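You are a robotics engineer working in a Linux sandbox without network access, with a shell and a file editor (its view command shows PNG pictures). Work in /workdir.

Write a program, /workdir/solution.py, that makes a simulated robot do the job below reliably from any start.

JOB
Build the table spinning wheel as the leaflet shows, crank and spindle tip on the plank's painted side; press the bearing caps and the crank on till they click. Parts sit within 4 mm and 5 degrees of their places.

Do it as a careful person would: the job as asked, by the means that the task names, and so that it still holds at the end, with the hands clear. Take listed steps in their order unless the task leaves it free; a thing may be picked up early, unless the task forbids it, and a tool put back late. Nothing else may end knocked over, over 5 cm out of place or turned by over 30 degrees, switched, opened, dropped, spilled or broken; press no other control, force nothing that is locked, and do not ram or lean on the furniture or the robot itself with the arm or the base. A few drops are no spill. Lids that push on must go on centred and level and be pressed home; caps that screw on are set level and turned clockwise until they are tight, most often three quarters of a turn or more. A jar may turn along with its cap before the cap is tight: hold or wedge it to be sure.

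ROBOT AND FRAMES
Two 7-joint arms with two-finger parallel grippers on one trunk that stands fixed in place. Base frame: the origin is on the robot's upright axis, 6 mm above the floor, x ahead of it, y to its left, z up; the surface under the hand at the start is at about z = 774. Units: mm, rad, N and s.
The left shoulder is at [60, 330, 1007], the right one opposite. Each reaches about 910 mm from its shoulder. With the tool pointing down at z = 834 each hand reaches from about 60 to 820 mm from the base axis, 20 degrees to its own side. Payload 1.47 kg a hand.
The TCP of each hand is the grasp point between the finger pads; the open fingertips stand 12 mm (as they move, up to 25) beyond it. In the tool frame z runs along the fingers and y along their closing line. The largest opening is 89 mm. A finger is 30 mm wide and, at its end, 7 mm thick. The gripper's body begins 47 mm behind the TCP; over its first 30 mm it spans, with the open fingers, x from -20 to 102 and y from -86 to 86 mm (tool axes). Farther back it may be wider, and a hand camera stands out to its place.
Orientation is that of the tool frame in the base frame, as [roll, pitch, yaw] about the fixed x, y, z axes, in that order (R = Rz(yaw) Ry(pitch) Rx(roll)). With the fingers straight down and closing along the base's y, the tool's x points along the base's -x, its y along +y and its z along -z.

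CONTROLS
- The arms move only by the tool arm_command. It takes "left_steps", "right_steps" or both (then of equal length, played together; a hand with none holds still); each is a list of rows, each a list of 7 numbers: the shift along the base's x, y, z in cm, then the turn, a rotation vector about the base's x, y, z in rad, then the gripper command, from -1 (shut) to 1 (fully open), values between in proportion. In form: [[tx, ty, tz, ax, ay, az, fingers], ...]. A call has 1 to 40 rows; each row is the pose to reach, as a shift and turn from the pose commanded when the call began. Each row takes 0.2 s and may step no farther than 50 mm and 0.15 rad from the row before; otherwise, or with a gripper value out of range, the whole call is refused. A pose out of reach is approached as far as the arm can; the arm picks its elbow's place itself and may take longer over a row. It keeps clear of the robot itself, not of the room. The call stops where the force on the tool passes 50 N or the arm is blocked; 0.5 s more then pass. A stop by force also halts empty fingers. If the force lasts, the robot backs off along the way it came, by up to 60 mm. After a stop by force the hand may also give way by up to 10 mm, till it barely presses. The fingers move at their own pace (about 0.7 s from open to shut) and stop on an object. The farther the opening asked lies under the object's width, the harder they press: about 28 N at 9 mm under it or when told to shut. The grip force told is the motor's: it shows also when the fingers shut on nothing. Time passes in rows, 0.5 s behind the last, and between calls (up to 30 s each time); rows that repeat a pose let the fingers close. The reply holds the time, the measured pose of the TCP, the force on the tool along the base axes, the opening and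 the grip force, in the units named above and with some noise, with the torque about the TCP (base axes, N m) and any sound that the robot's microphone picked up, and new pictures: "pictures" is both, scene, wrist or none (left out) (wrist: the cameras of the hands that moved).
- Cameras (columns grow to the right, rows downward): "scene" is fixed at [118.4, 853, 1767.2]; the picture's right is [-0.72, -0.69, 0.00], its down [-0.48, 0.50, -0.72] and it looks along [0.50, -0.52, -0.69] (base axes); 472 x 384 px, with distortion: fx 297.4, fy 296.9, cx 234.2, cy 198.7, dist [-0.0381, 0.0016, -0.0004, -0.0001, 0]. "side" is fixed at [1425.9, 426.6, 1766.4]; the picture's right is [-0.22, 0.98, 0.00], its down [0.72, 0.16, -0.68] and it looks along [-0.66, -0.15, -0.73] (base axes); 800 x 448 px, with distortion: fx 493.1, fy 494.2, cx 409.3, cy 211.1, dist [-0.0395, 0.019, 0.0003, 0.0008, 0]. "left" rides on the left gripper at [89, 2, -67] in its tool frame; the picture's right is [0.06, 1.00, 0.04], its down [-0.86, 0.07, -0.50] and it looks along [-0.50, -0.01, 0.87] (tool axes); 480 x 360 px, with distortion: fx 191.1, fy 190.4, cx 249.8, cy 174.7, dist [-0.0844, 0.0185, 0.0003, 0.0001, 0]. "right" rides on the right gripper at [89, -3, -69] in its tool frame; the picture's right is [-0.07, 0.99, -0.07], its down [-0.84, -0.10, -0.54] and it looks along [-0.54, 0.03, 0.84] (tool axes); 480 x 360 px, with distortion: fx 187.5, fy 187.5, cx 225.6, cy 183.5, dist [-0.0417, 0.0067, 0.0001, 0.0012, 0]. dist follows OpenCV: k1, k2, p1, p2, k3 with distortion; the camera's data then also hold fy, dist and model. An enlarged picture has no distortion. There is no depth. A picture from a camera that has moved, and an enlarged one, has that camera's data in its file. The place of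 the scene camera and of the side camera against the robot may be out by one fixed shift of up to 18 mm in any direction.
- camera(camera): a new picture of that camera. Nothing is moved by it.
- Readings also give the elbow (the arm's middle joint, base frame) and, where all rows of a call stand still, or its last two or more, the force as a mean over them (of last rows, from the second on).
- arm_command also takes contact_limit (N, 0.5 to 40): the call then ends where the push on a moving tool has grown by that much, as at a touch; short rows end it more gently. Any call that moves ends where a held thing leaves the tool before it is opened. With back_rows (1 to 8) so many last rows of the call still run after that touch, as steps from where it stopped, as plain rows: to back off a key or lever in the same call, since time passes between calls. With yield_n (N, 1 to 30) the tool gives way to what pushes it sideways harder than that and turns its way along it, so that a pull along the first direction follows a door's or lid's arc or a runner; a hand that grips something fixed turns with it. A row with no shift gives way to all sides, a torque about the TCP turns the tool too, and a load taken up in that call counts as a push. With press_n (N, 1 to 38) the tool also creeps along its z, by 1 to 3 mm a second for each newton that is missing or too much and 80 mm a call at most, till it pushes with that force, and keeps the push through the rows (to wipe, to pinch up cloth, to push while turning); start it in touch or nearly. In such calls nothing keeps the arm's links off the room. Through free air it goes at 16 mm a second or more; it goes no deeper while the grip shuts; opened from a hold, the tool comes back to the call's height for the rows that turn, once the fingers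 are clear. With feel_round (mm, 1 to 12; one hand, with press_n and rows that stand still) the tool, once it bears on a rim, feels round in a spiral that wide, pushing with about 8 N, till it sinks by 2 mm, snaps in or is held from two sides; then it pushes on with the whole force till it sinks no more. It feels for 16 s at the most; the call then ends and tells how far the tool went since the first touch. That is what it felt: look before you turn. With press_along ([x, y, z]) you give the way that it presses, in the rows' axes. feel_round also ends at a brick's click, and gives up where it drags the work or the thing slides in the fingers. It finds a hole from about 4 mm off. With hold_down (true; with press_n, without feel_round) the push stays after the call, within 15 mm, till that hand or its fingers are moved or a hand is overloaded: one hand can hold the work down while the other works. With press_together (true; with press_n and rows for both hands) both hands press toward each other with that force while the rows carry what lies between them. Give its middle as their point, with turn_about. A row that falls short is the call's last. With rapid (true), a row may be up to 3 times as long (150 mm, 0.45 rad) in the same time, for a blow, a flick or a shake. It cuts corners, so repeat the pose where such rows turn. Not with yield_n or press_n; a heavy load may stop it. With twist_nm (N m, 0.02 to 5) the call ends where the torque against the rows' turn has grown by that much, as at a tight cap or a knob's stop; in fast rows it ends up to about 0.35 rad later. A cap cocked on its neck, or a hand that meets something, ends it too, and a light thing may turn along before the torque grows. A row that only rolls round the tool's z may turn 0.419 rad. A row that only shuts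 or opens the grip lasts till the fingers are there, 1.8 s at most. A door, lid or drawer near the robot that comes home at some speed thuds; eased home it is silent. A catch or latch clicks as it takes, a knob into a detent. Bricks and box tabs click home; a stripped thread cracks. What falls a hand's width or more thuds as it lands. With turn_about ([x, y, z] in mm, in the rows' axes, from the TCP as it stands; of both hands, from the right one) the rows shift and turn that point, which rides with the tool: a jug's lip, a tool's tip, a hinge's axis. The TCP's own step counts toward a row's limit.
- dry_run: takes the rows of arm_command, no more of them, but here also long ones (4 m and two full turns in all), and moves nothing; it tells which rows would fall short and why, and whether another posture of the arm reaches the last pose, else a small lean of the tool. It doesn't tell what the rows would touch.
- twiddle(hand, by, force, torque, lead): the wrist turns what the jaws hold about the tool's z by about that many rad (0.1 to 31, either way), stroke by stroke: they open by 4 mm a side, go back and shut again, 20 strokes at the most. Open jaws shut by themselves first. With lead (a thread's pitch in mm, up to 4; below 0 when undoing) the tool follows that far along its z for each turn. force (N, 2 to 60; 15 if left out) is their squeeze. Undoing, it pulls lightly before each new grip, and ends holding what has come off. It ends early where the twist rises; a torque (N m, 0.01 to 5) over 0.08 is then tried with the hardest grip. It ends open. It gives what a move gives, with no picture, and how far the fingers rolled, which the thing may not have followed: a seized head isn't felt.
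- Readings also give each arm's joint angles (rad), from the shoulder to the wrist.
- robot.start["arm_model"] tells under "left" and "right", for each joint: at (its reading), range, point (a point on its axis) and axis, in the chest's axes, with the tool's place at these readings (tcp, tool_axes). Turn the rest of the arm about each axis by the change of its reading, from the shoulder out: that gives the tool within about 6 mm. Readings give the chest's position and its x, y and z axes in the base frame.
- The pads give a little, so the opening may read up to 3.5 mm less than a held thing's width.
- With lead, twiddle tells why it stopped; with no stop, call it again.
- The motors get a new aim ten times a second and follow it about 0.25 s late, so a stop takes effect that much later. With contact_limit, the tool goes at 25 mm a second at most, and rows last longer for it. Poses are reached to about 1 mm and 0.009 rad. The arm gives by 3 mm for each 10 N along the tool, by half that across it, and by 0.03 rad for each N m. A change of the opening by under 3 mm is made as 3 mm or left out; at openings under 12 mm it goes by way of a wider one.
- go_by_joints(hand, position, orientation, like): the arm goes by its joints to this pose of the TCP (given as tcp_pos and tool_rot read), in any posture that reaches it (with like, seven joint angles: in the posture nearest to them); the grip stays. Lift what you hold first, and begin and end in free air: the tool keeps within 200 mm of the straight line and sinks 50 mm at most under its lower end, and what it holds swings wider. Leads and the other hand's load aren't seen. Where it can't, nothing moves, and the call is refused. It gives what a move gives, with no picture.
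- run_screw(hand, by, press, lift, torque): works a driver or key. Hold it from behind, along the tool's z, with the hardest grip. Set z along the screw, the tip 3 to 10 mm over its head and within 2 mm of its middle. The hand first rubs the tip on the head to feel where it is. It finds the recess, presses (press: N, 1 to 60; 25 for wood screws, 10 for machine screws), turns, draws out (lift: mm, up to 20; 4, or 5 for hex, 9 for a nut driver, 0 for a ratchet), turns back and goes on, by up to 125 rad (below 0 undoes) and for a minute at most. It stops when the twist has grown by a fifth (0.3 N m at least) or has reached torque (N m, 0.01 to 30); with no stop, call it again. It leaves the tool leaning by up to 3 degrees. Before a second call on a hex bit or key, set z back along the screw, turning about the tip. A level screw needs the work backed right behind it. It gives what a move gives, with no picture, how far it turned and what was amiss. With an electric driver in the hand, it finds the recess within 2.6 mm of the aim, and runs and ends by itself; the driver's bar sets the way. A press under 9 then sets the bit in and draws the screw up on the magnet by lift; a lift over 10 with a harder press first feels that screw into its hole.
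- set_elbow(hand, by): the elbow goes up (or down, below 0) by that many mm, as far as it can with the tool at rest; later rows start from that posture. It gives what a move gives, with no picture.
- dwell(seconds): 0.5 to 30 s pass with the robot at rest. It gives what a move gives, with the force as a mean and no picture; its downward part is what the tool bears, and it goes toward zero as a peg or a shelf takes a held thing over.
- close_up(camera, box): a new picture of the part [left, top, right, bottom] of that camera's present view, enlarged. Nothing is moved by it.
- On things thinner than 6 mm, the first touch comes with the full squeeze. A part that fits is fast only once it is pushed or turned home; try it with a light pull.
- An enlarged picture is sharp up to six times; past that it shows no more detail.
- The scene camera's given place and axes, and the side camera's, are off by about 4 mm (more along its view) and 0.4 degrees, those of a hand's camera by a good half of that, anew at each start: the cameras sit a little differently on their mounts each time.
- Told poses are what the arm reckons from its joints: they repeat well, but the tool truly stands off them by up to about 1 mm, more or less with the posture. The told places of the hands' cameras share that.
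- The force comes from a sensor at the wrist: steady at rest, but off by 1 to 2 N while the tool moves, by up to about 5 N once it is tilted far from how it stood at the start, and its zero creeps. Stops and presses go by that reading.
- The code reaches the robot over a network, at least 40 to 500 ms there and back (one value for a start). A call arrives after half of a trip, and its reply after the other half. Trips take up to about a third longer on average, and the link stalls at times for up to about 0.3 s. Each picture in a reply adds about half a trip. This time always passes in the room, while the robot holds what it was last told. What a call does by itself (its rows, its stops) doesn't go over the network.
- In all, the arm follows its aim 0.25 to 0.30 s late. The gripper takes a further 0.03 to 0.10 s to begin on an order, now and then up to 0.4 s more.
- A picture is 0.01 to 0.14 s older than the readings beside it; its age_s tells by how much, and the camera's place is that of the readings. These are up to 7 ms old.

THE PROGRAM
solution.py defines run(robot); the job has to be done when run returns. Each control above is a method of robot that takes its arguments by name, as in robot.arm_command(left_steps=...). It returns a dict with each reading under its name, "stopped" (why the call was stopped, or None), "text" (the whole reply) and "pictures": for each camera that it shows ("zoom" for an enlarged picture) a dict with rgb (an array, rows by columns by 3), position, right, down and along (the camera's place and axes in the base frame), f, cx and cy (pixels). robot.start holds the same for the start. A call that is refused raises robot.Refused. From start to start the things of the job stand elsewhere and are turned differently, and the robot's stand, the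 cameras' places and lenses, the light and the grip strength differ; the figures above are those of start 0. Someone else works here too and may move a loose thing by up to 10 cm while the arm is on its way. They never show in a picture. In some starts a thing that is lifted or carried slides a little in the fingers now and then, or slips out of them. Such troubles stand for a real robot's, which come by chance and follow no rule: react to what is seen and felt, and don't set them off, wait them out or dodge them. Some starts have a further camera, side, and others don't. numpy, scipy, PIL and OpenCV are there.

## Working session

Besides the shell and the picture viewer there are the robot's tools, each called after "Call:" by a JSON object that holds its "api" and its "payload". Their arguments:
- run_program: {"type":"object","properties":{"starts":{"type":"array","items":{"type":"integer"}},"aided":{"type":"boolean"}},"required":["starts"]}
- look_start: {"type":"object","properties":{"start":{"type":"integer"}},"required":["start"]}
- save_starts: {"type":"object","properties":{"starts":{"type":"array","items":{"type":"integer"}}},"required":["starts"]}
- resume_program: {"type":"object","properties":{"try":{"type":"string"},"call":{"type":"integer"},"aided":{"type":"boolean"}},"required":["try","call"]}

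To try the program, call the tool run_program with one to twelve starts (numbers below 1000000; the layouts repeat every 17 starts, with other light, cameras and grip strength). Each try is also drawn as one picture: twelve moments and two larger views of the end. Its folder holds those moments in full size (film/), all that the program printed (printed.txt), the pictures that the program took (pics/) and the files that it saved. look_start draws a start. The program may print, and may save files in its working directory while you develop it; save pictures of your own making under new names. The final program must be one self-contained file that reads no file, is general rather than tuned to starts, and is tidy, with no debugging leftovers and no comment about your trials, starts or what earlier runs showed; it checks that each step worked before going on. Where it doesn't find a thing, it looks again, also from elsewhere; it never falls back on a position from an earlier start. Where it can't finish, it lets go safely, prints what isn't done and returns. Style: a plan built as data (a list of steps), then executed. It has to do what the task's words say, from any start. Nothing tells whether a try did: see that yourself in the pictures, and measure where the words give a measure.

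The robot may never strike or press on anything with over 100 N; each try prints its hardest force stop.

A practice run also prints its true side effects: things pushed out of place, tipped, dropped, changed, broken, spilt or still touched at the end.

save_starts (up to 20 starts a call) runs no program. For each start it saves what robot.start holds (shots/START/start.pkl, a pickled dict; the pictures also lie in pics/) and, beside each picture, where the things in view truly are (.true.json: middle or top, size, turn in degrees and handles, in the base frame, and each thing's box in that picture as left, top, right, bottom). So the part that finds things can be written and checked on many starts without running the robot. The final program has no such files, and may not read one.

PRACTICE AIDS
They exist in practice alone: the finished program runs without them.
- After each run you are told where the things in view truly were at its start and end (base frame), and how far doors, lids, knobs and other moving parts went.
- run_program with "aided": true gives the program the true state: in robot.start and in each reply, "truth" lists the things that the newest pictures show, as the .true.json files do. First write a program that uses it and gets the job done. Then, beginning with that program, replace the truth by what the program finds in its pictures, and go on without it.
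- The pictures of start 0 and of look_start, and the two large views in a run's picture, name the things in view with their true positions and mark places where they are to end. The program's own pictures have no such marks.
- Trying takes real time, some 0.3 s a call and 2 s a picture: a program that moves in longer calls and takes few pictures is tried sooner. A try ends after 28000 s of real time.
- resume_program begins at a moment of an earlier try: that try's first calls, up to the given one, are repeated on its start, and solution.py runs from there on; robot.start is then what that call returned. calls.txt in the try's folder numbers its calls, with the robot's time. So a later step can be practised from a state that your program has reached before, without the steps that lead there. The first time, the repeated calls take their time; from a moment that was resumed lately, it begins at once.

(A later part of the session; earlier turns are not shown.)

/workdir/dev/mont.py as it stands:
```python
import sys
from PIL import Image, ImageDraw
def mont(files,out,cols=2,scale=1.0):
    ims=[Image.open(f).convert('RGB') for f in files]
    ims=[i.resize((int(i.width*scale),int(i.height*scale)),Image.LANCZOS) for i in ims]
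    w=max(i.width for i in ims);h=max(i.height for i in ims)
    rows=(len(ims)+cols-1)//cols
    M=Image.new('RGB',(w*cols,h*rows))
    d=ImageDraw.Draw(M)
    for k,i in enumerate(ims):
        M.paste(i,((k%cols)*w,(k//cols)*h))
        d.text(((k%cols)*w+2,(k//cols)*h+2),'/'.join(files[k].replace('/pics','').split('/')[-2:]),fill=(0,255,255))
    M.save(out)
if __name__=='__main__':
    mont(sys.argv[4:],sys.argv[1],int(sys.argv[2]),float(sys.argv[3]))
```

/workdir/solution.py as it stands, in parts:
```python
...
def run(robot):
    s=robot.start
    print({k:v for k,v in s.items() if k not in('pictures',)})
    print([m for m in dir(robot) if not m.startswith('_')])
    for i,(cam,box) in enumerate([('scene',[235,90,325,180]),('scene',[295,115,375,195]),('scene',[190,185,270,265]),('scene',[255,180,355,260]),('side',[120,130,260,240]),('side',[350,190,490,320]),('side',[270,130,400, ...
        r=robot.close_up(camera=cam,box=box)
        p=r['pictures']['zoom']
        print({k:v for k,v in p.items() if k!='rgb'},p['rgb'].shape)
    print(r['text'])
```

View /workdir/tmp/a.png

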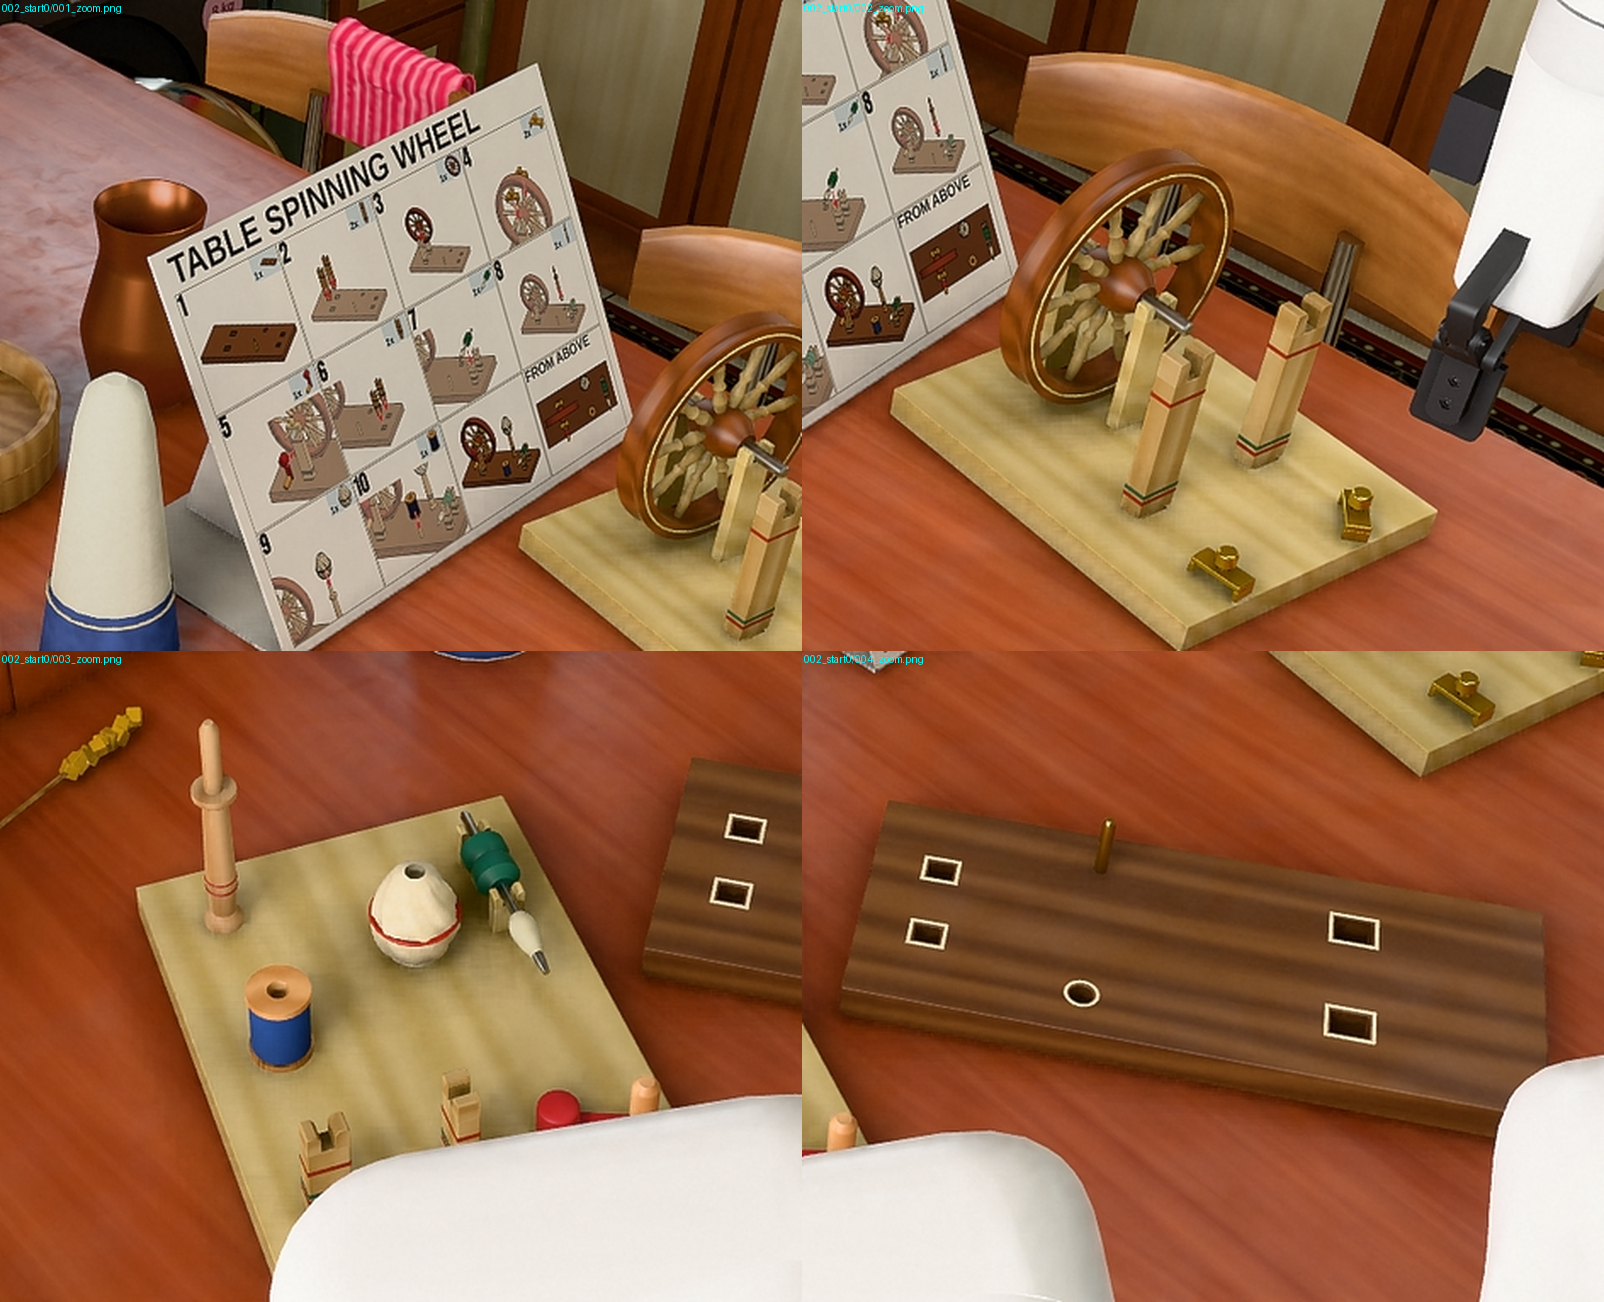

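View /workdir/tmp/b.png

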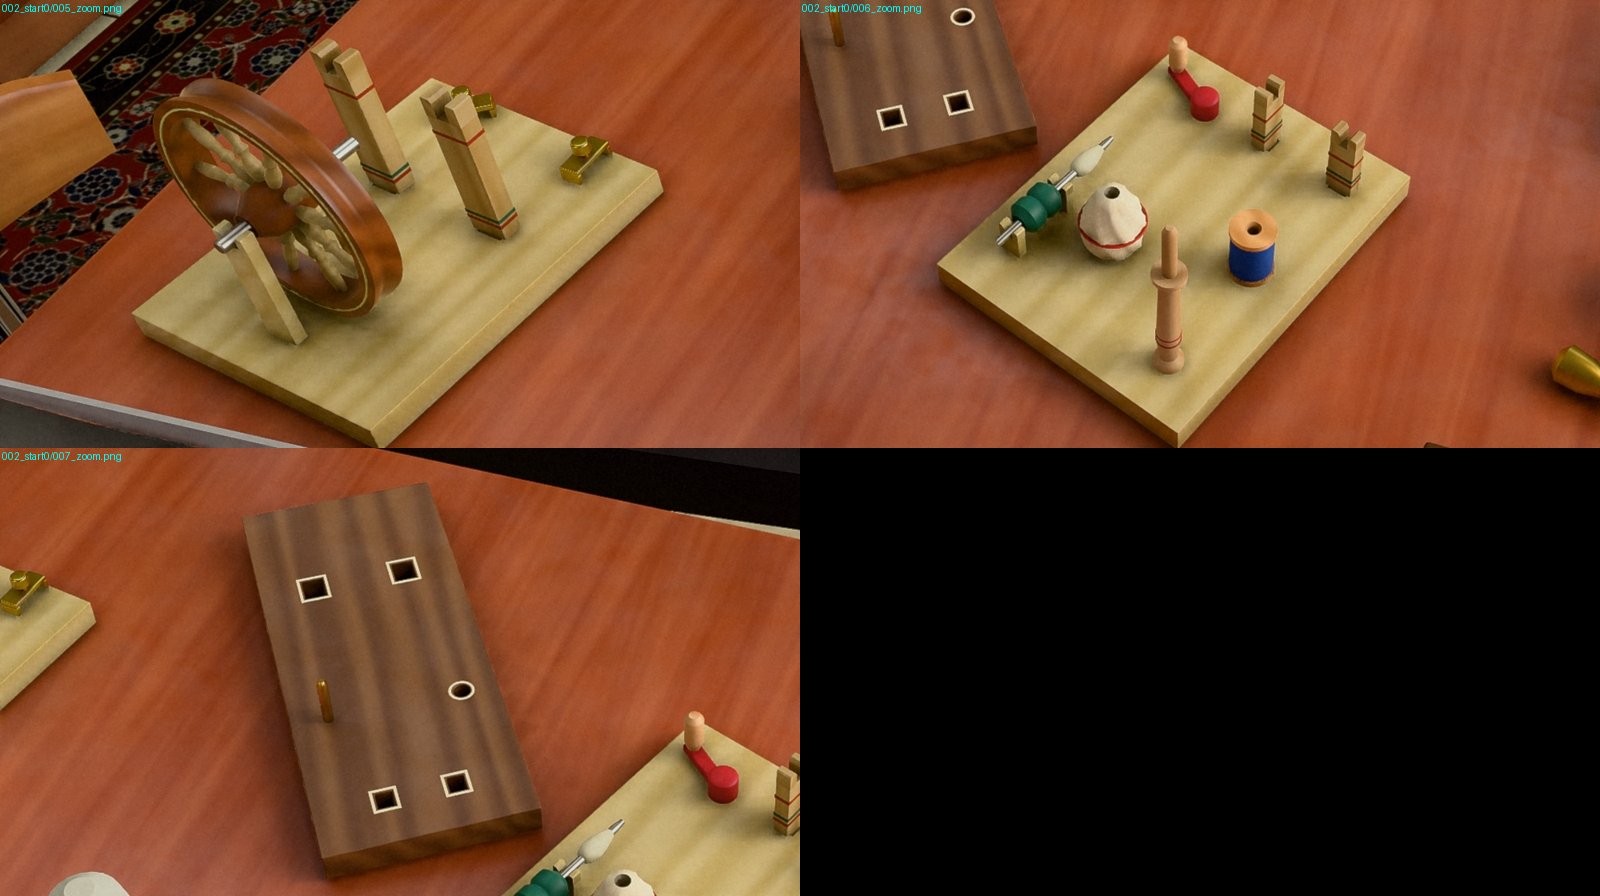

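```bash
cd /workdir; python3 dev/mont.py tmp/a.png 4 1 $(for i in 1 2 3 4 5 6 7 8 9 10 11 12 13 14 15 16; do echo shots/$i/pics/000_scene.png; done); cat > dev/lay.py <<'EOF'
import json,pickle,sys,numpy as np
for s in sys.argv[1:]:
    st=pickle.load(open(f'shots/{s}/start.pkl','rb'))
    T={}
    for c in st['pictures']:
        for t in json.load(open(f'shots/{s}/pics/000_{c}.true.json'))['things']:
            T[(t['name'],tuple(t['centre']))]=t
    print('==',s,list(st['pictures']),st['pictures']['scene']['position'],st['pictures']['scene']['rgb'].shape,st['pictures']['scene']['f'],st['pictures'].get('side',{}).get('position'),st['left_tcp_pos'],st['right_tcp_pos'])
    print('; '.join(f"{k[0].split()[-1] if 'post' not in k[0] else k[0][:2]} {[int(x) for x in t['centre']]} {int(t.get('yaw',0))}".replace(', ',',') for k,t in sorted(T.items())))
EOF
python3 dev/lay.py $(seq 0 16)
```

```text
== 0 ['scene', 'right', 'left', 'side'] [ 118.4  853.  1767.2] (384, 472, 3) 297.4 [1425.9  426.6 1766.4] [328.6, 626.7, 1039.1] [367.3, -135.9, 1124.3]
cap [483,-409,808] -59; cap [514,-300,808] -10; bobbin [727,327,818] 99; distaff [814,288,860] 155; cone [727,229,824] -91; spindle [706,182,818] -116; crank [576,254,815] -49; mortar [677,646,808] -95; sh [609,317,818] -26; sh [640,379,818] 64; t-shirt [466,748,809] 0; basket [460,747,811] -95; plank [512,-13,806] 30; wheel [667,-406,887] -105; ta [560,-427,847] 75; ta [586,-333,847] 76
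== 1 ['scene', 'right', 'left', 'side'] [ -31.2 1489.9 1769.2] (384, 472, 3) 485.0 [  116.5 -1153.8  1979.7] [370.1, 127.9, 1140.8] [415.8, -202.5, 1055.8]
cap [485,499,819] 57; cap [516,579,819] 69; bobbin [605,-123,828] 163; distaff [697,-107,868] 127; cone [652,-204,834] -103; spindle [697,-250,828] -70; crank [571,-273,826] 135; sh [520,-165,828] 110; sh [541,-227,828] 110; board [631,-200,810] -70; plank [463,94,817] -24; wheel [658,499,894] -110; ta [555,487,855] 70; ta [587,575,855] 70
== 2 ['scene', 'right', 'left', 'side'] [ 946.2 -607.  1654.4] (384, 472, 3) 325.9 [ 274.3 -561.6 1755.7] [356.7, 294.7, 1139.4] [383.5, -78.6, 1076.8]
cap [659,-398,820] -81; cap [673,-282,820] -84; bobbin [639,263,831] -25; distaff [515,253,871] 30; cone [538,309,836] -93; spindle [543,397,830] 98; crank [654,405,828] 7; sh [695,342,830] 8; sh [704,276,830] -82; board [600,333,811] 98; plank [461,-7,819] -2; wheel [510,-358,897] 92; ta [603,-306,858] 90; ta [607,-401,858] -89; board [567,-355,845] 92
== 3 ['scene', 'right', 'left', 'side'] [ 258.   956.5 1800.2] (384, 472, 3) 354.0 [ 429.5 -669.4 1605.4] [372.3, 120.0, 1097.8] [440.6, -302.0, 1044.7]
cap [636,365,821] -58; cap [637,445,821] -39; bobbin [640,-196,832] 43; distaff [767,-214,874] -126; cone [687,-263,838] -18; spindle [720,-358,832] -89; crank [603,-348,829] -13; sh [570,-214,831] 87; sh [572,-283,831] 97; board [670,-285,812] -89; plank [542,63,820] 123; wheel [796,369,901] -105; ta [689,347,860] 75; ta [715,442,860] 75
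== 4 ['scene', 'right', 'left', 'side'] [  18.8 1044.1 1510.5] (384, 472, 3) 338.9 [ 201.7 -755.4 1827.3] [420.2, 195.3, 1083.7] [453.1, -255.3, 1029.5]
cap [572,431,802] 25; cap [575,321,802] -82; bobbin [677,-107,812] -105; distaff [801,-140,852] 38; cone [733,-221,818] 177; spindle [741,-270,812] -95; crank [596,-273,809] -175; sh [609,-183,812] 90; sh [616,-118,812] 85; board [702,-196,793] -95; plank [661,78,801] -147; wheel [735,406,877] -85; ta [638,445,839] 95; ta [646,352,839] 96
== 5 ['scene', 'right', 'left', 'side'] [1126.2  695.4 1876.5] (384, 472, 3) 326.3 [ -31.2 1162.9 1311.1] [386.7, 65.5, 1123.9] [415.3, -276.6, 1135.2]
cap [485,441,818] 33; cap [488,364,818] 123; bobbin [590,-244,828] 111; distaff [718,-220,869] 151; cone [644,-277,834] 2; spindle [676,-363,828] -87; crank [524,-380,825] -93; sh [525,-226,828] -177; sh [529,-293,827] -88; board [625,-293,809] -87; plank [525,22,816] -21; wheel [655,441,895] -81; ta [553,473,856] 99; ta [568,378,856] 99
== 6 ['scene', 'right', 'left', 'side'] [  425.4 -1169.2  1758.8] (384, 472, 3) 481.5 [ 257.4 -470.3 1930.5] [339.4, 617.0, 1037.3] [370.3, -126.8, 1139.3]
cap [727,-408,823] 111; cap [770,-468,823] 126; bobbin [648,172,833] -138; distaff [552,155,874] 16; cone [611,217,839] -57; spindle [552,304,833] 109; crank [651,340,830] 149; mortar [571,567,823] -86; sh [714,279,833] -74; sh [737,215,833] 114; t-shirt [346,634,824] 0; basket [341,632,827] -86; plank [537,-116,821] 135; wheel [593,-441,896] 90; ta [682,-403,861] -84; ta [692,-500,861] -84
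== 7 ['scene', 'right', 'left', 'side'] [ 607.4 1349.7 1541.6] (384, 472, 3) 388.6 [  -24.7 -1145.6  1917.6] [463.2, 177.0, 1027.3] [423.6, -186.9, 1041.8]
cap [537,397,808] 85; cap [546,503,808] 165; bobbin [598,-155,818] 161; distaff [697,-161,858] -19; cone [629,-199,824] -99; spindle [637,-295,818] -95; crank [501,-269,815] 79; sh [502,-207,818] 85; sh [508,-141,818] -98; board [597,-220,799] -95; plank [484,149,807] 158; wheel [707,443,885] -87; ta [610,486,846] 93; ta [615,390,846] 93; board [650,440,832] -87
== 8 ['scene', 'right', 'left', 'side'] [ 133.7 -995.1 1793. ] (384, 472, 3) 491.5 [   3.8  691.6 1813.8] [415.4, 205.2, 1032.8] [358.8, -156.5, 1120.4]
cap [747,-433,803] -112; cap [747,-356,803] 167; bobbin [649,182,813] 61; distaff [545,150,854] 128; cone [584,230,819] 74; spindle [574,295,813] 98; crank [689,330,810] 62; sh [726,239,813] -82; sh [736,173,813] -82; board [631,230,794] 98; plank [488,-98,802] 144; wheel [579,-402,880] 91; ta [673,-352,841] -89; ta [675,-448,841] 91
== 9 ['scene', 'right', 'left', 'side'] [ 286.8  926.4 1681.6] (384, 472, 3) 388.5 [1067.4 -685.5 1676.2] [438.0, 681.5, 1004.8] [369.7, -128.8, 1133.2]
cap [504,-493,813] -177; cap [512,-425,813] 33; bobbin [696,331,823] -97; distaff [804,296,865] 53; cone [735,264,829] -171; spindle [728,164,823] -101; half [693,746,801] 60; crank [587,204,820] -163; sh [598,269,823] -11; sh [611,337,822] -100; t-shirt [468,660,813] 0; basket [462,659,816] -96; plank [626,-100,811] 98; wheel [669,-473,892] -97; ta [566,-511,852] 83; ta [577,-413,852] 83
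== 10 ['scene', 'right', 'left', 'side'] [ 352.6 -489.8 1685.1] (384, 472, 3) 326.9 [ 228.1 1166.5 1687.1] [417.7, 200.1, 1056.5] [345.5, -184.0, 1135.0]
cap [553,417,821] -102; cap [575,490,821] -95; bobbin [637,-150,831] 47; distaff [754,-161,872] -11; cone [679,-218,837] 144; spindle [672,-284,831] -104; crank [550,-262,828] -98; sh [552,-174,831] 76; sh [568,-109,831] 166; plank [504,123,820] -4; wheel [735,456,899] -90; ta [639,408,859] 90; ta [639,505,859] 90; board [677,456,846] -90
== 11 ['scene', 'right', 'left', 'side'] [ 847.  -590.3 1657.9] (384, 472, 3) 310.8 [-264.9 1370.9 2289.9] [464.5, 329.6, 1083.9] [454.0, -90.3, 1040.1]
cap [729,-319,820] -20; cap [767,-259,820] -79; bobbin [683,298,830] -1; distaff [553,329,871] -116; cone [602,398,836] -154; spindle [620,461,830] 82; crank [765,432,827] 48; sh [744,298,830] -101; sh [753,365,830] 172; board [658,383,811] 82; plank [489,77,819] 73; wheel [591,-243,898] 70; ta [665,-321,858] -110; ta [698,-230,858] -107; board [645,-263,845] 70
== 12 ['scene', 'right', 'left', 'side'] [ 369.4 -304.1 1849.9] (384, 472, 3) 358.0 [1252.4 1129.4 2087.3] [432.8, 406.2, 1084.5] [319.2, -29.8, 1139.9]
cap [774,-236,824] -33; cap [784,-156,824] 68; bobbin [622,420,834] 41; distaff [523,406,876] -157; cone [599,472,840] 1; spindle [585,545,834] 86; crank [727,525,831] -115; sh [720,385,834] -98; sh [726,454,834] -94; board [627,467,814] 86; plank [600,82,822] -19; wheel [619,-196,903] 97; ta [711,-135,863] 100; ta [722,-233,863] -83
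== 13 ['scene', 'right', 'left', 'side'] [ 288.7 -431.1 1822.7] (384, 472, 3) 330.9 [1116.  -346.  1822.2] [390.1, 35.6, 1046.7] [378.5, -265.4, 1117.5]
cap [586,355,815] -31; cap [613,265,815] 171; bobbin [646,-290,825] 19; distaff [747,-257,865] -87; cone [700,-347,830] 72; spindle [711,-398,825] -85; crank [556,-414,822] 12; sh [557,-269,824] 5; sh [563,-335,824] 95; board [658,-331,806] -85; plank [524,12,813] 22; wheel [754,365,891] -76; ta [650,389,852] 104; ta [673,296,852] 104
== 14 ['scene', 'right', 'left', 'side'] [  -7.  1139.6 1572.2] (384, 472, 3) 324.4 [-409.4 1647.1 1950.1] [375.7, 110.1, 1103.5] [436.0, -154.8, 1052.5]
cap [578,408,821] -121; cap [584,495,821] 81; bobbin [567,-161,831] -93; distaff [700,-138,871] 141; cone [659,-229,837] -150; spindle [671,-281,831] -82; crank [530,-305,828] 80; sh [512,-160,830] 98; sh [521,-225,830] 97; board [615,-217,812] -82; plank [510,129,819] 120; wheel [736,486,897] -81; ta [636,518,858] 99; ta [651,425,858] 99
== 15 ['scene', 'right', 'left', 'side'] [-427.6 -780.2 2076.6] (384, 472, 3) 491.5 [ 653.3 -595.4 1583.3] [344.0, 408.8, 1112.0] [390.6, -32.1, 1093.7]
cap [711,-228,820] -104; cap [717,-161,820] 62; bobbin [580,406,830] -50; distaff [495,428,871] -40; cone [554,491,836] -51; spindle [580,548,830] 74; crank [690,521,827] 49; sh [678,371,829] 165; sh [696,436,829] -106; board [605,467,811] 74; plank [540,121,818] 140; wheel [549,-216,892] 92; ta [649,-241,858] -91; ta [651,-145,858] -91; board [612,-192,844] 89
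== 16 ['scene', 'right', 'left', 'side'] [ 165.7 -622.5 1898.1] (384, 472, 3) 453.5 [1250.4 -608.3 1778.7] [340.3, 194.4, 1117.1] [452.1, -665.2, 1077.1]
cap [499,488,808] 65; cap [545,400,808] 51; bobbin [614,-123,819] 153; distaff [746,-97,860] -14; cone [689,-177,824] 22; spindle [720,-246,818] -81; crank [582,-239,816] 121; sh [551,-125,818] 95; sh [562,-193,818] 99; plank [542,167,807] 15; wheel [676,499,887] -74; ta [568,520,847] 106; ta [595,425,847] 106
```

View /workdir/tmp/a.png

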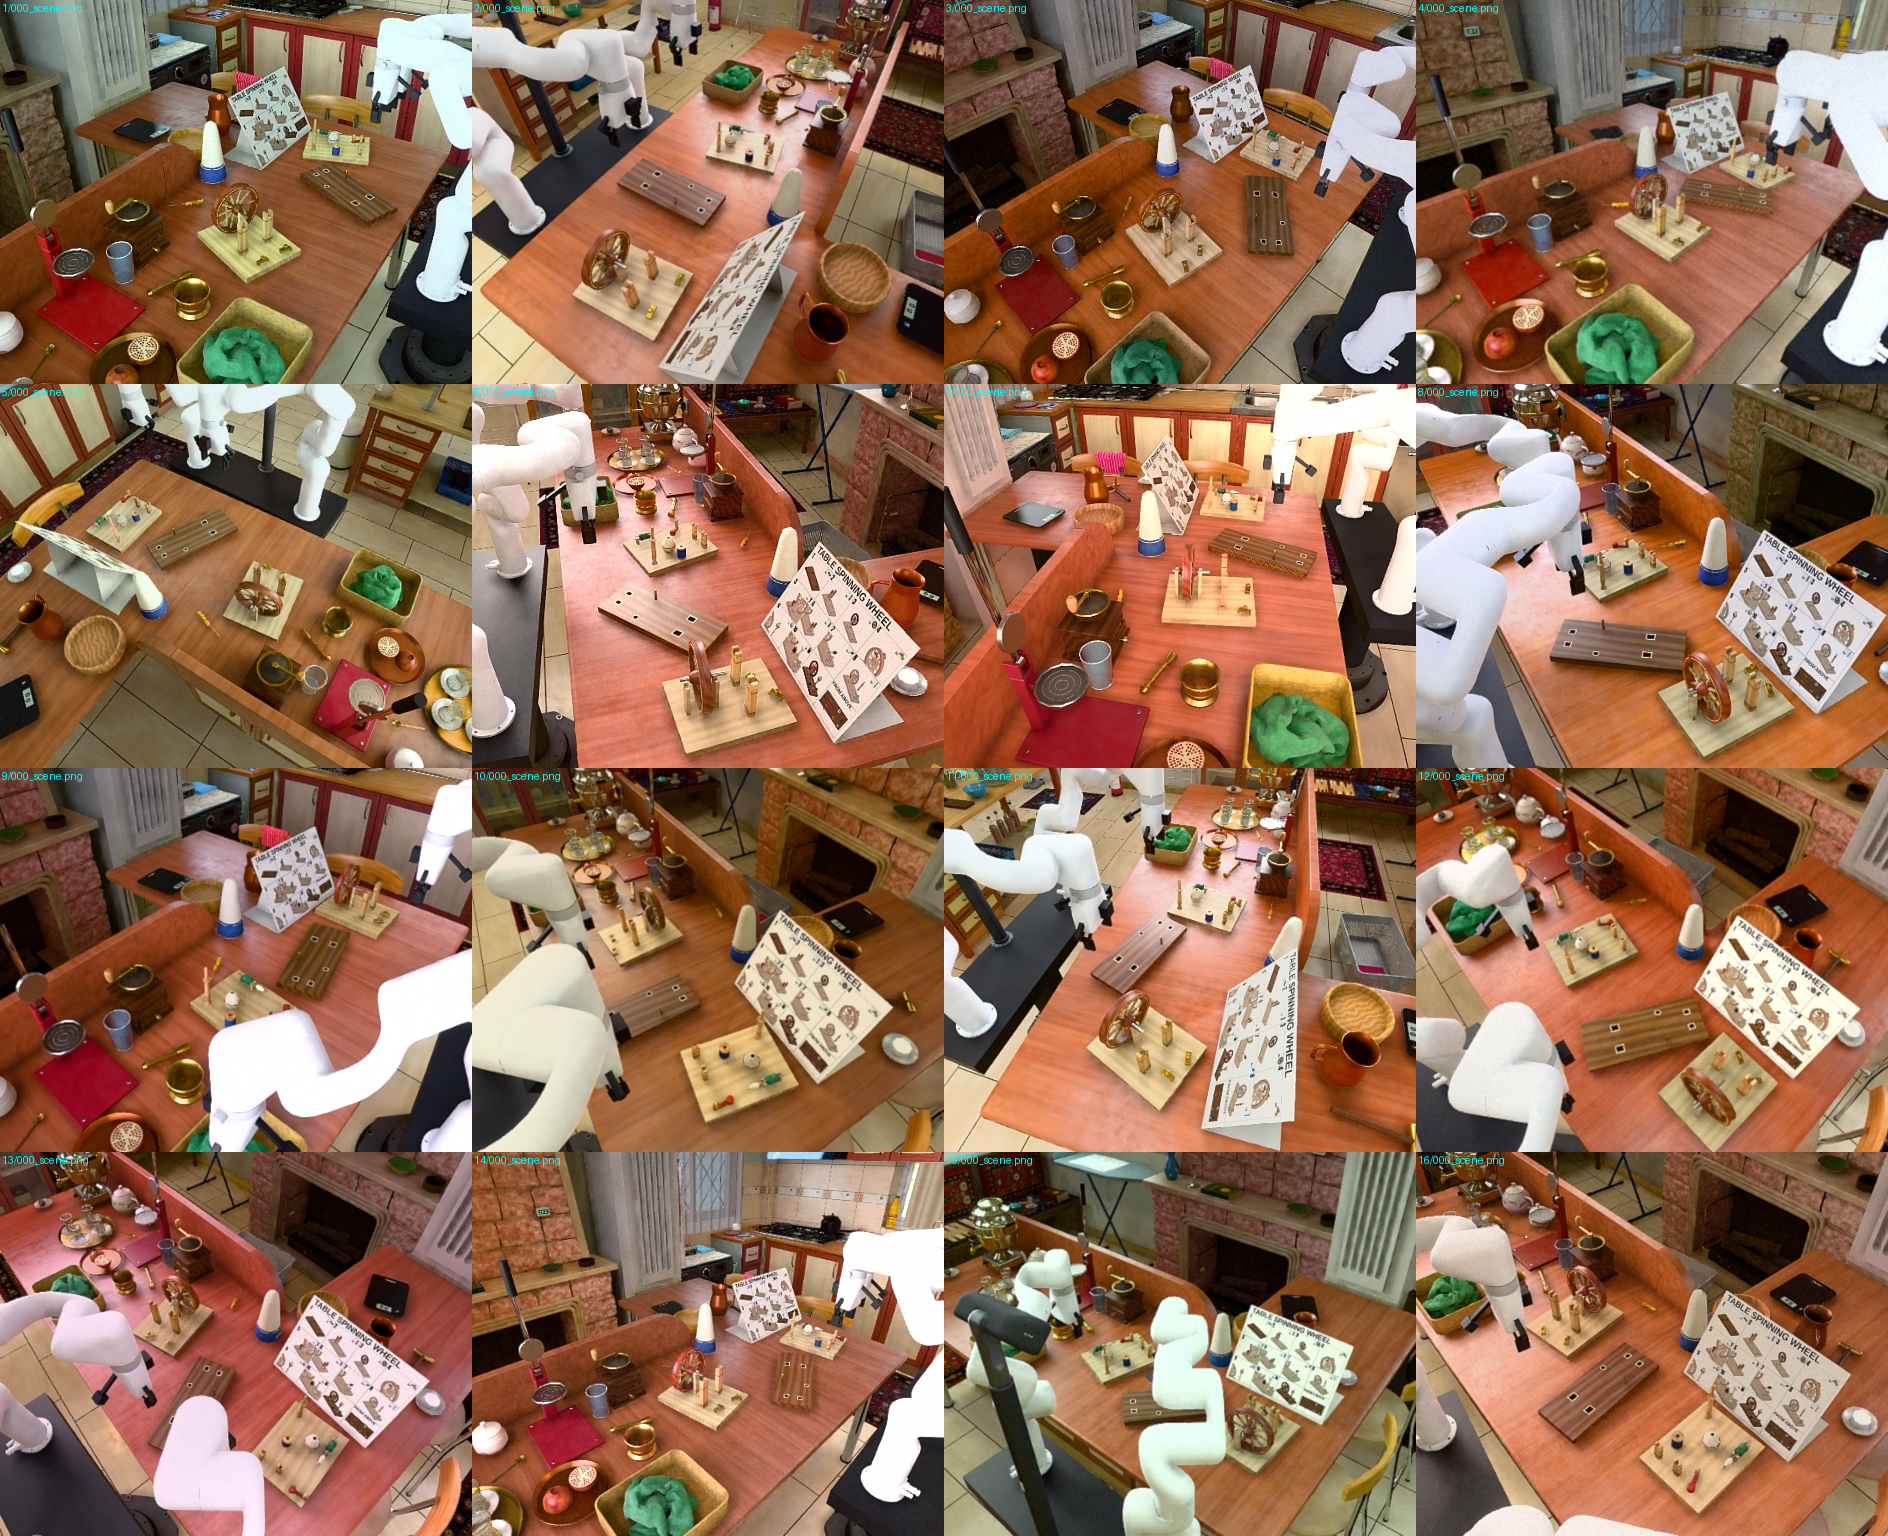

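```bash
cd /workdir; cat > solution.py <<'EOF'
import numpy as np
def run(robot):
    for box in [[295,140,472,330],[300,150,380,215],[360,170,440,235],[392,200,472,265],[295,195,375,260],[345,220,425,285],[380,255,460,320],[320,250,400,315]]:
        r=robot.close_up(camera='scene',box=box)
EOF
```

```text
(no output)
```

Call:
{"api": "run_program", "payload": {"starts": [8], "aided": true}}

```text
start 8: the program ran to its end; ended at 2 s after 8 calls; force stops 0; side effects: none; picture: runs/003_start8/film.png
truly, at the start (base frame, mm): spinning wheel plank middle [488.0, -98.0, 802.0], turned 144.0 degrees; tall post middle [675.0, -448.0, 841.0], turned 91.0 degrees; short post middle [736.0, 173.0, 813.0], turned -82.0 degrees; tall post middle [673.0, -352.0, 841.0], turned -89.0 degrees; short post middle [726.0, 239.0, 813.0], turned -82.0 degrees; spoked wheel middle [579.0, -402.0, 880.0], turned 91.0 degrees; green spindle middle [574.0, 295.0, 813.0], turned 98.0 degrees; distaff middle [545.0, 150.0, 854.0], turned 128.0 degrees; dressed wool cone middle [584.0, 230.0, 819.0], turned 74.0 degrees; blue yarn bobbin middle [649.0, 182.0, 813.0], turned 61.0 degrees; bearing cap middle [747.0, -433.0, 803.0], turned -112.0 degrees; bearing cap middle [747.0, -356.0, 803.0], turned 167.0 degrees; red crank middle [689.0, 330.0, 810.0], turned 62.0 degrees; spindle parts board middle [631.0, 230.0, 794.0], turned 98.0 degrees
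truly, at the end (base frame, mm): spinning wheel plank middle [488.0, -98.0, 802.0], turned 144.0 degrees; tall post middle [675.0, -448.0, 841.0], turned 91.0 degrees; short post middle [736.0, 173.0, 813.0], turned -82.0 degrees; tall post middle [673.0, -352.0, 841.0], turned -89.0 degrees; short post middle [726.0, 239.0, 813.0], turned -82.0 degrees; spoked wheel middle [579.0, -402.0, 880.0], turned 91.0 degrees; green spindle middle [574.0, 295.0, 813.0], turned 98.0 degrees; distaff middle [545.0, 150.0, 854.0], turned 128.0 degrees; dressed wool cone middle [584.0, 230.0, 819.0], turned 74.0 degrees; blue yarn bobbin middle [649.0, 182.0, 813.0], turned 61.0 degrees; bearing cap middle [747.0, -433.0, 803.0], turned -112.0 degrees; bearing cap middle [747.0, -356.0, 803.0], turned 167.0 degrees; red crank middle [689.0, 330.0, 810.0], turned 62.0 degrees; spindle parts board middle [631.0, 230.0, 794.0], turned 98.0 degrees
```

```bash
cd /workdir; P=runs/003_start8/pics; python3 dev/mont.py tmp/a.png 3 1.35 $P/00[1-8]_zoom.png
```

```text
(no output)
```

View /workdir/tmp/a.png

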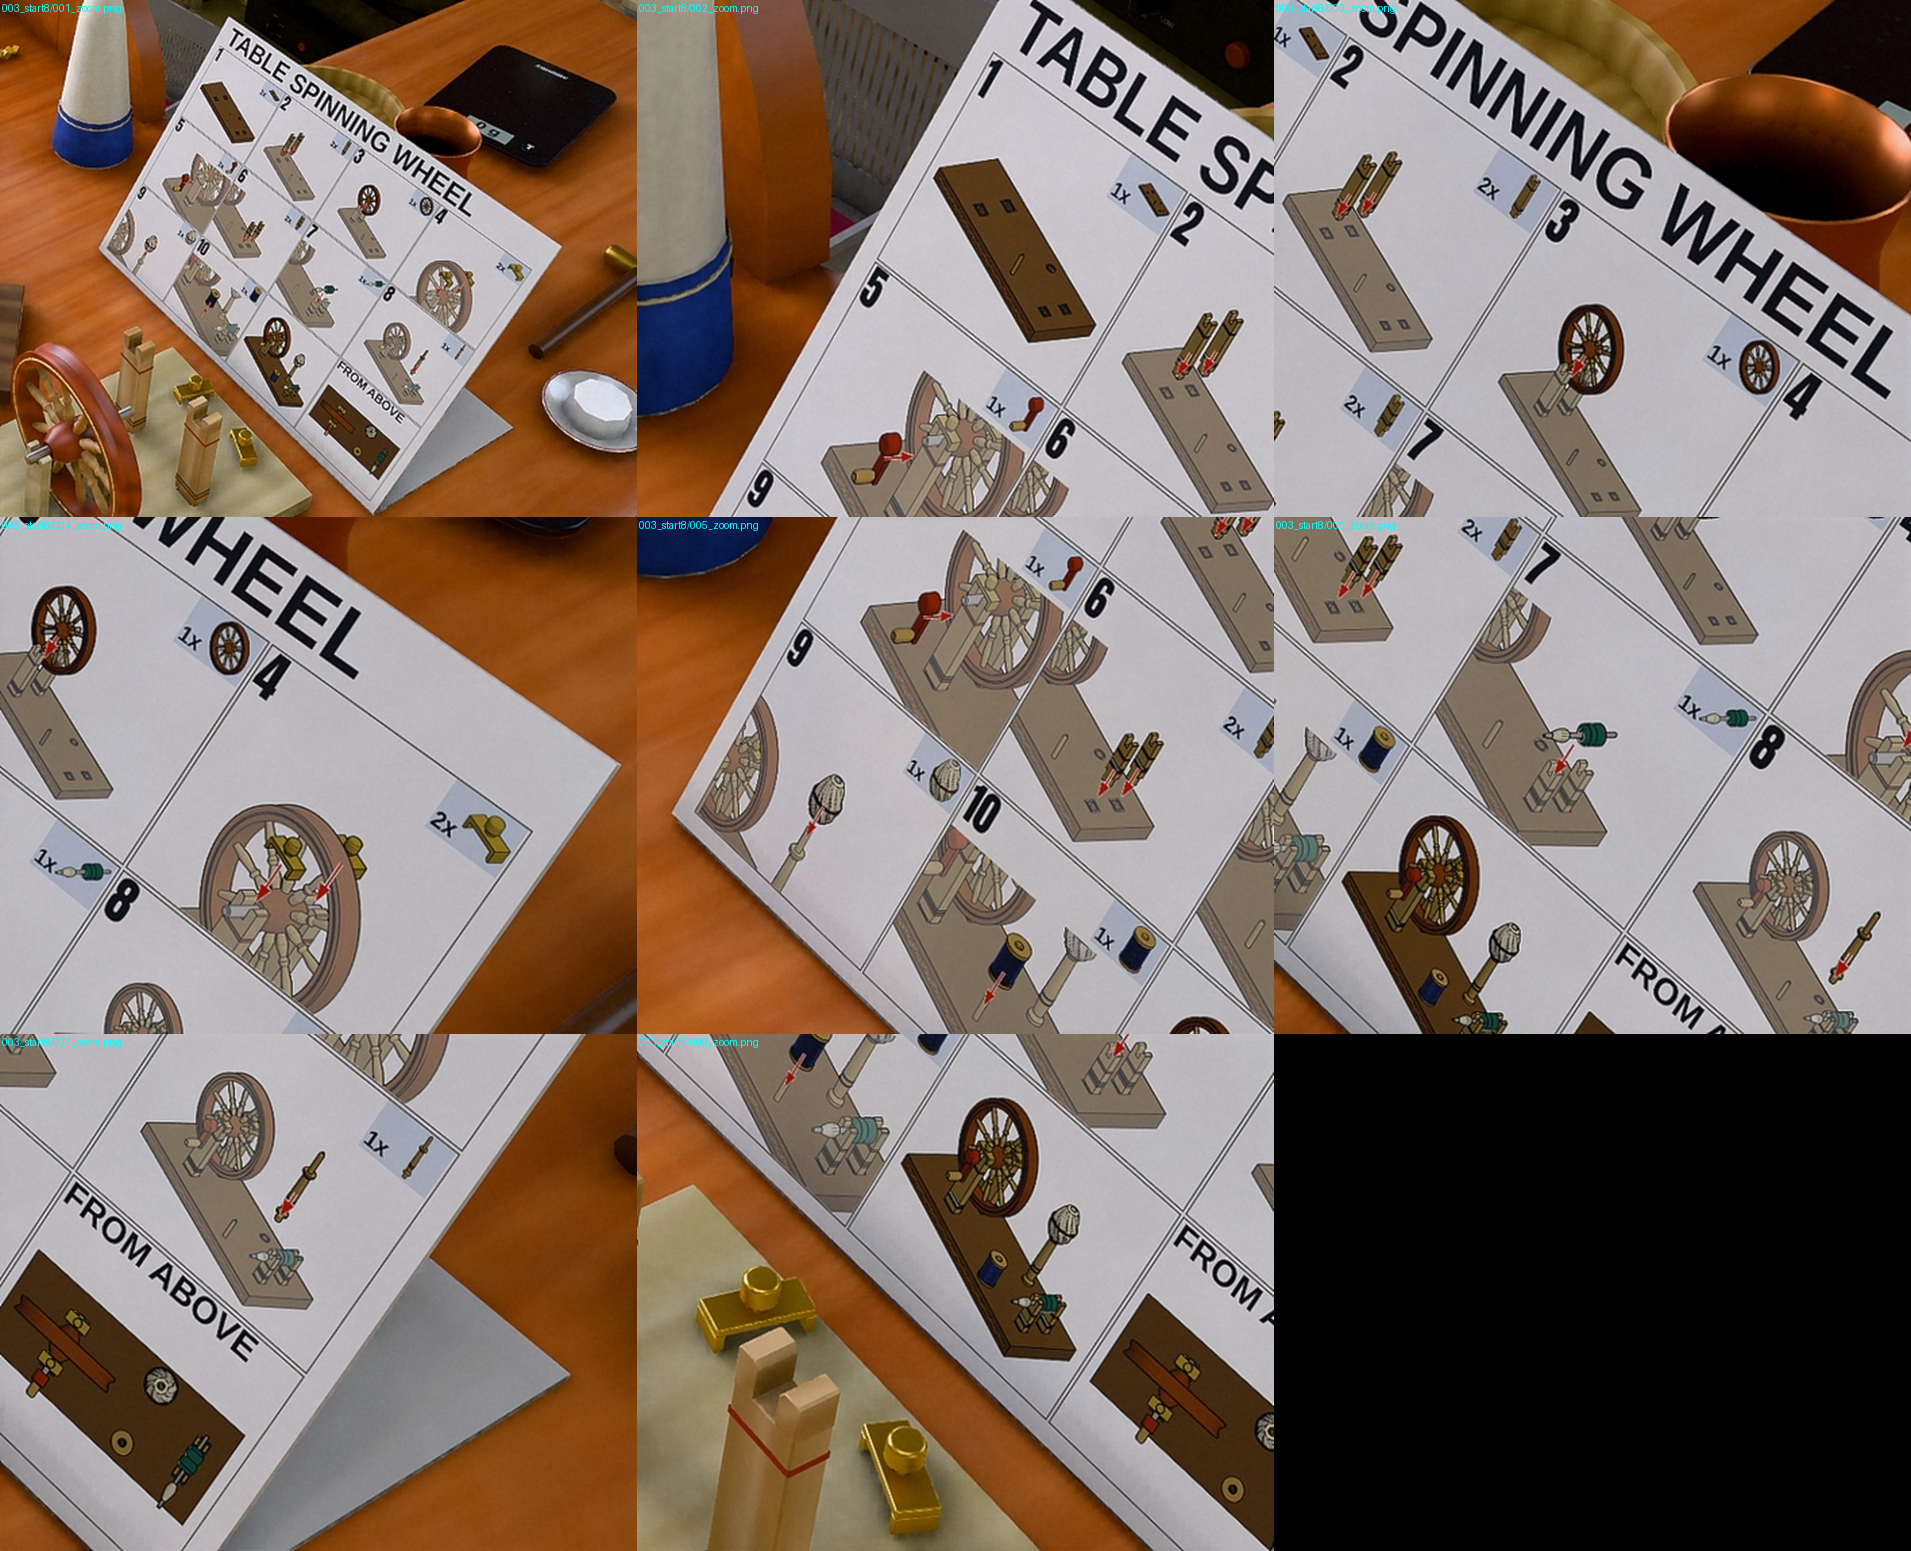

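Call:
{"api": "save_starts", "payload": {"starts": [17,34,51,18,35,52,1019,1020,1021,1022,1023,1024,1025,1026,1027,1028,1029,1030,1031,1032]}}

```text
shots/17: start.pkl, pics/000_scene.true.json, pics/000_right.true.json, pics/000_left.true.json, pics/000_side.true.json
shots/34: start.pkl, pics/000_scene.true.json, pics/000_right.true.json, pics/000_left.true.json, pics/000_side.true.json
shots/51: start.pkl, pics/000_scene.true.json, pics/000_right.true.json, pics/000_left.true.json, pics/000_side.true.json
shots/18: start.pkl, pics/000_scene.true.json, pics/000_right.true.json, pics/000_left.true.json, pics/000_side.true.json
shots/35: start.pkl, pics/000_scene.true.json, pics/000_right.true.json, pics/000_left.true.json, pics/000_side.true.json
shots/52: start.pkl, pics/000_scene.true.json, pics/000_right.true.json, pics/000_left.true.json, pics/000_side.true.json
shots/1019: start.pkl, pics/000_scene.true.json, pics/000_right.true.json, pics/000_left.true.json, pics/000_side.true.json
shots/1020: start.pkl, pics/000_scene.true.json, pics/000_right.true.json, pics/000_left.true.json, pics/000_side.true.json
shots/1021: start.pkl, pics/000_scene.true.json, pics/000_right.true.json, pics/000_left.true.json, pics/000_side.true.json
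shots/1022: start.pkl, pics/000_scene.true.json, pics/000_right.true.json, pics/000_left.true.json, pics/000_side.true.json
shots/1023: start.pkl, pics/000_scene.true.json, pics/000_right.true.json, pics/000_left.true.json, pics/000_side.true.json
shots/1024: start.pkl, pics/000_scene.true.json, pics/000_right.true.json, pics/000_left.true.json, pics/000_side.true.json
shots/1025: start.pkl, pics/000_scene.true.json, pics/000_right.true.json, pics/000_left.true.json, pics/000_side.true.json
shots/1026: start.pkl, pics/000_scene.true.json, pics/000_right.true.json, pics/000_left.true.json, pics/000_side.true.json
shots/1027: start.pkl, pics/000_scene.true.json, pics/000_right.true.json, pics/000_left.true.json, pics/000_side.true.json
shots/1028: start.pkl, pics/000_scene.true.json, pics/000_right.true.json, pics/000_left.true.json, pics/000_side.true.json
shots/1029: start.pkl, pics/000_scene.true.json, pics/000_right.true.json, pics/000_left.true.json, pics/000_side.true.json
shots/1030: start.pkl, pics/000_scene.true.json, pics/000_right.true.json, pics/000_left.true.json, pics/000_side.true.json
shots/1031: start.pkl, pics/000_scene.true.json, pics/000_right.true.json, pics/000_left.true.json, pics/000_side.true.json
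shots/1032: start.pkl, pics/000_scene.true.json, pics/000_right.true.json, pics/000_left.true.json, pics/000_side.true.json
```

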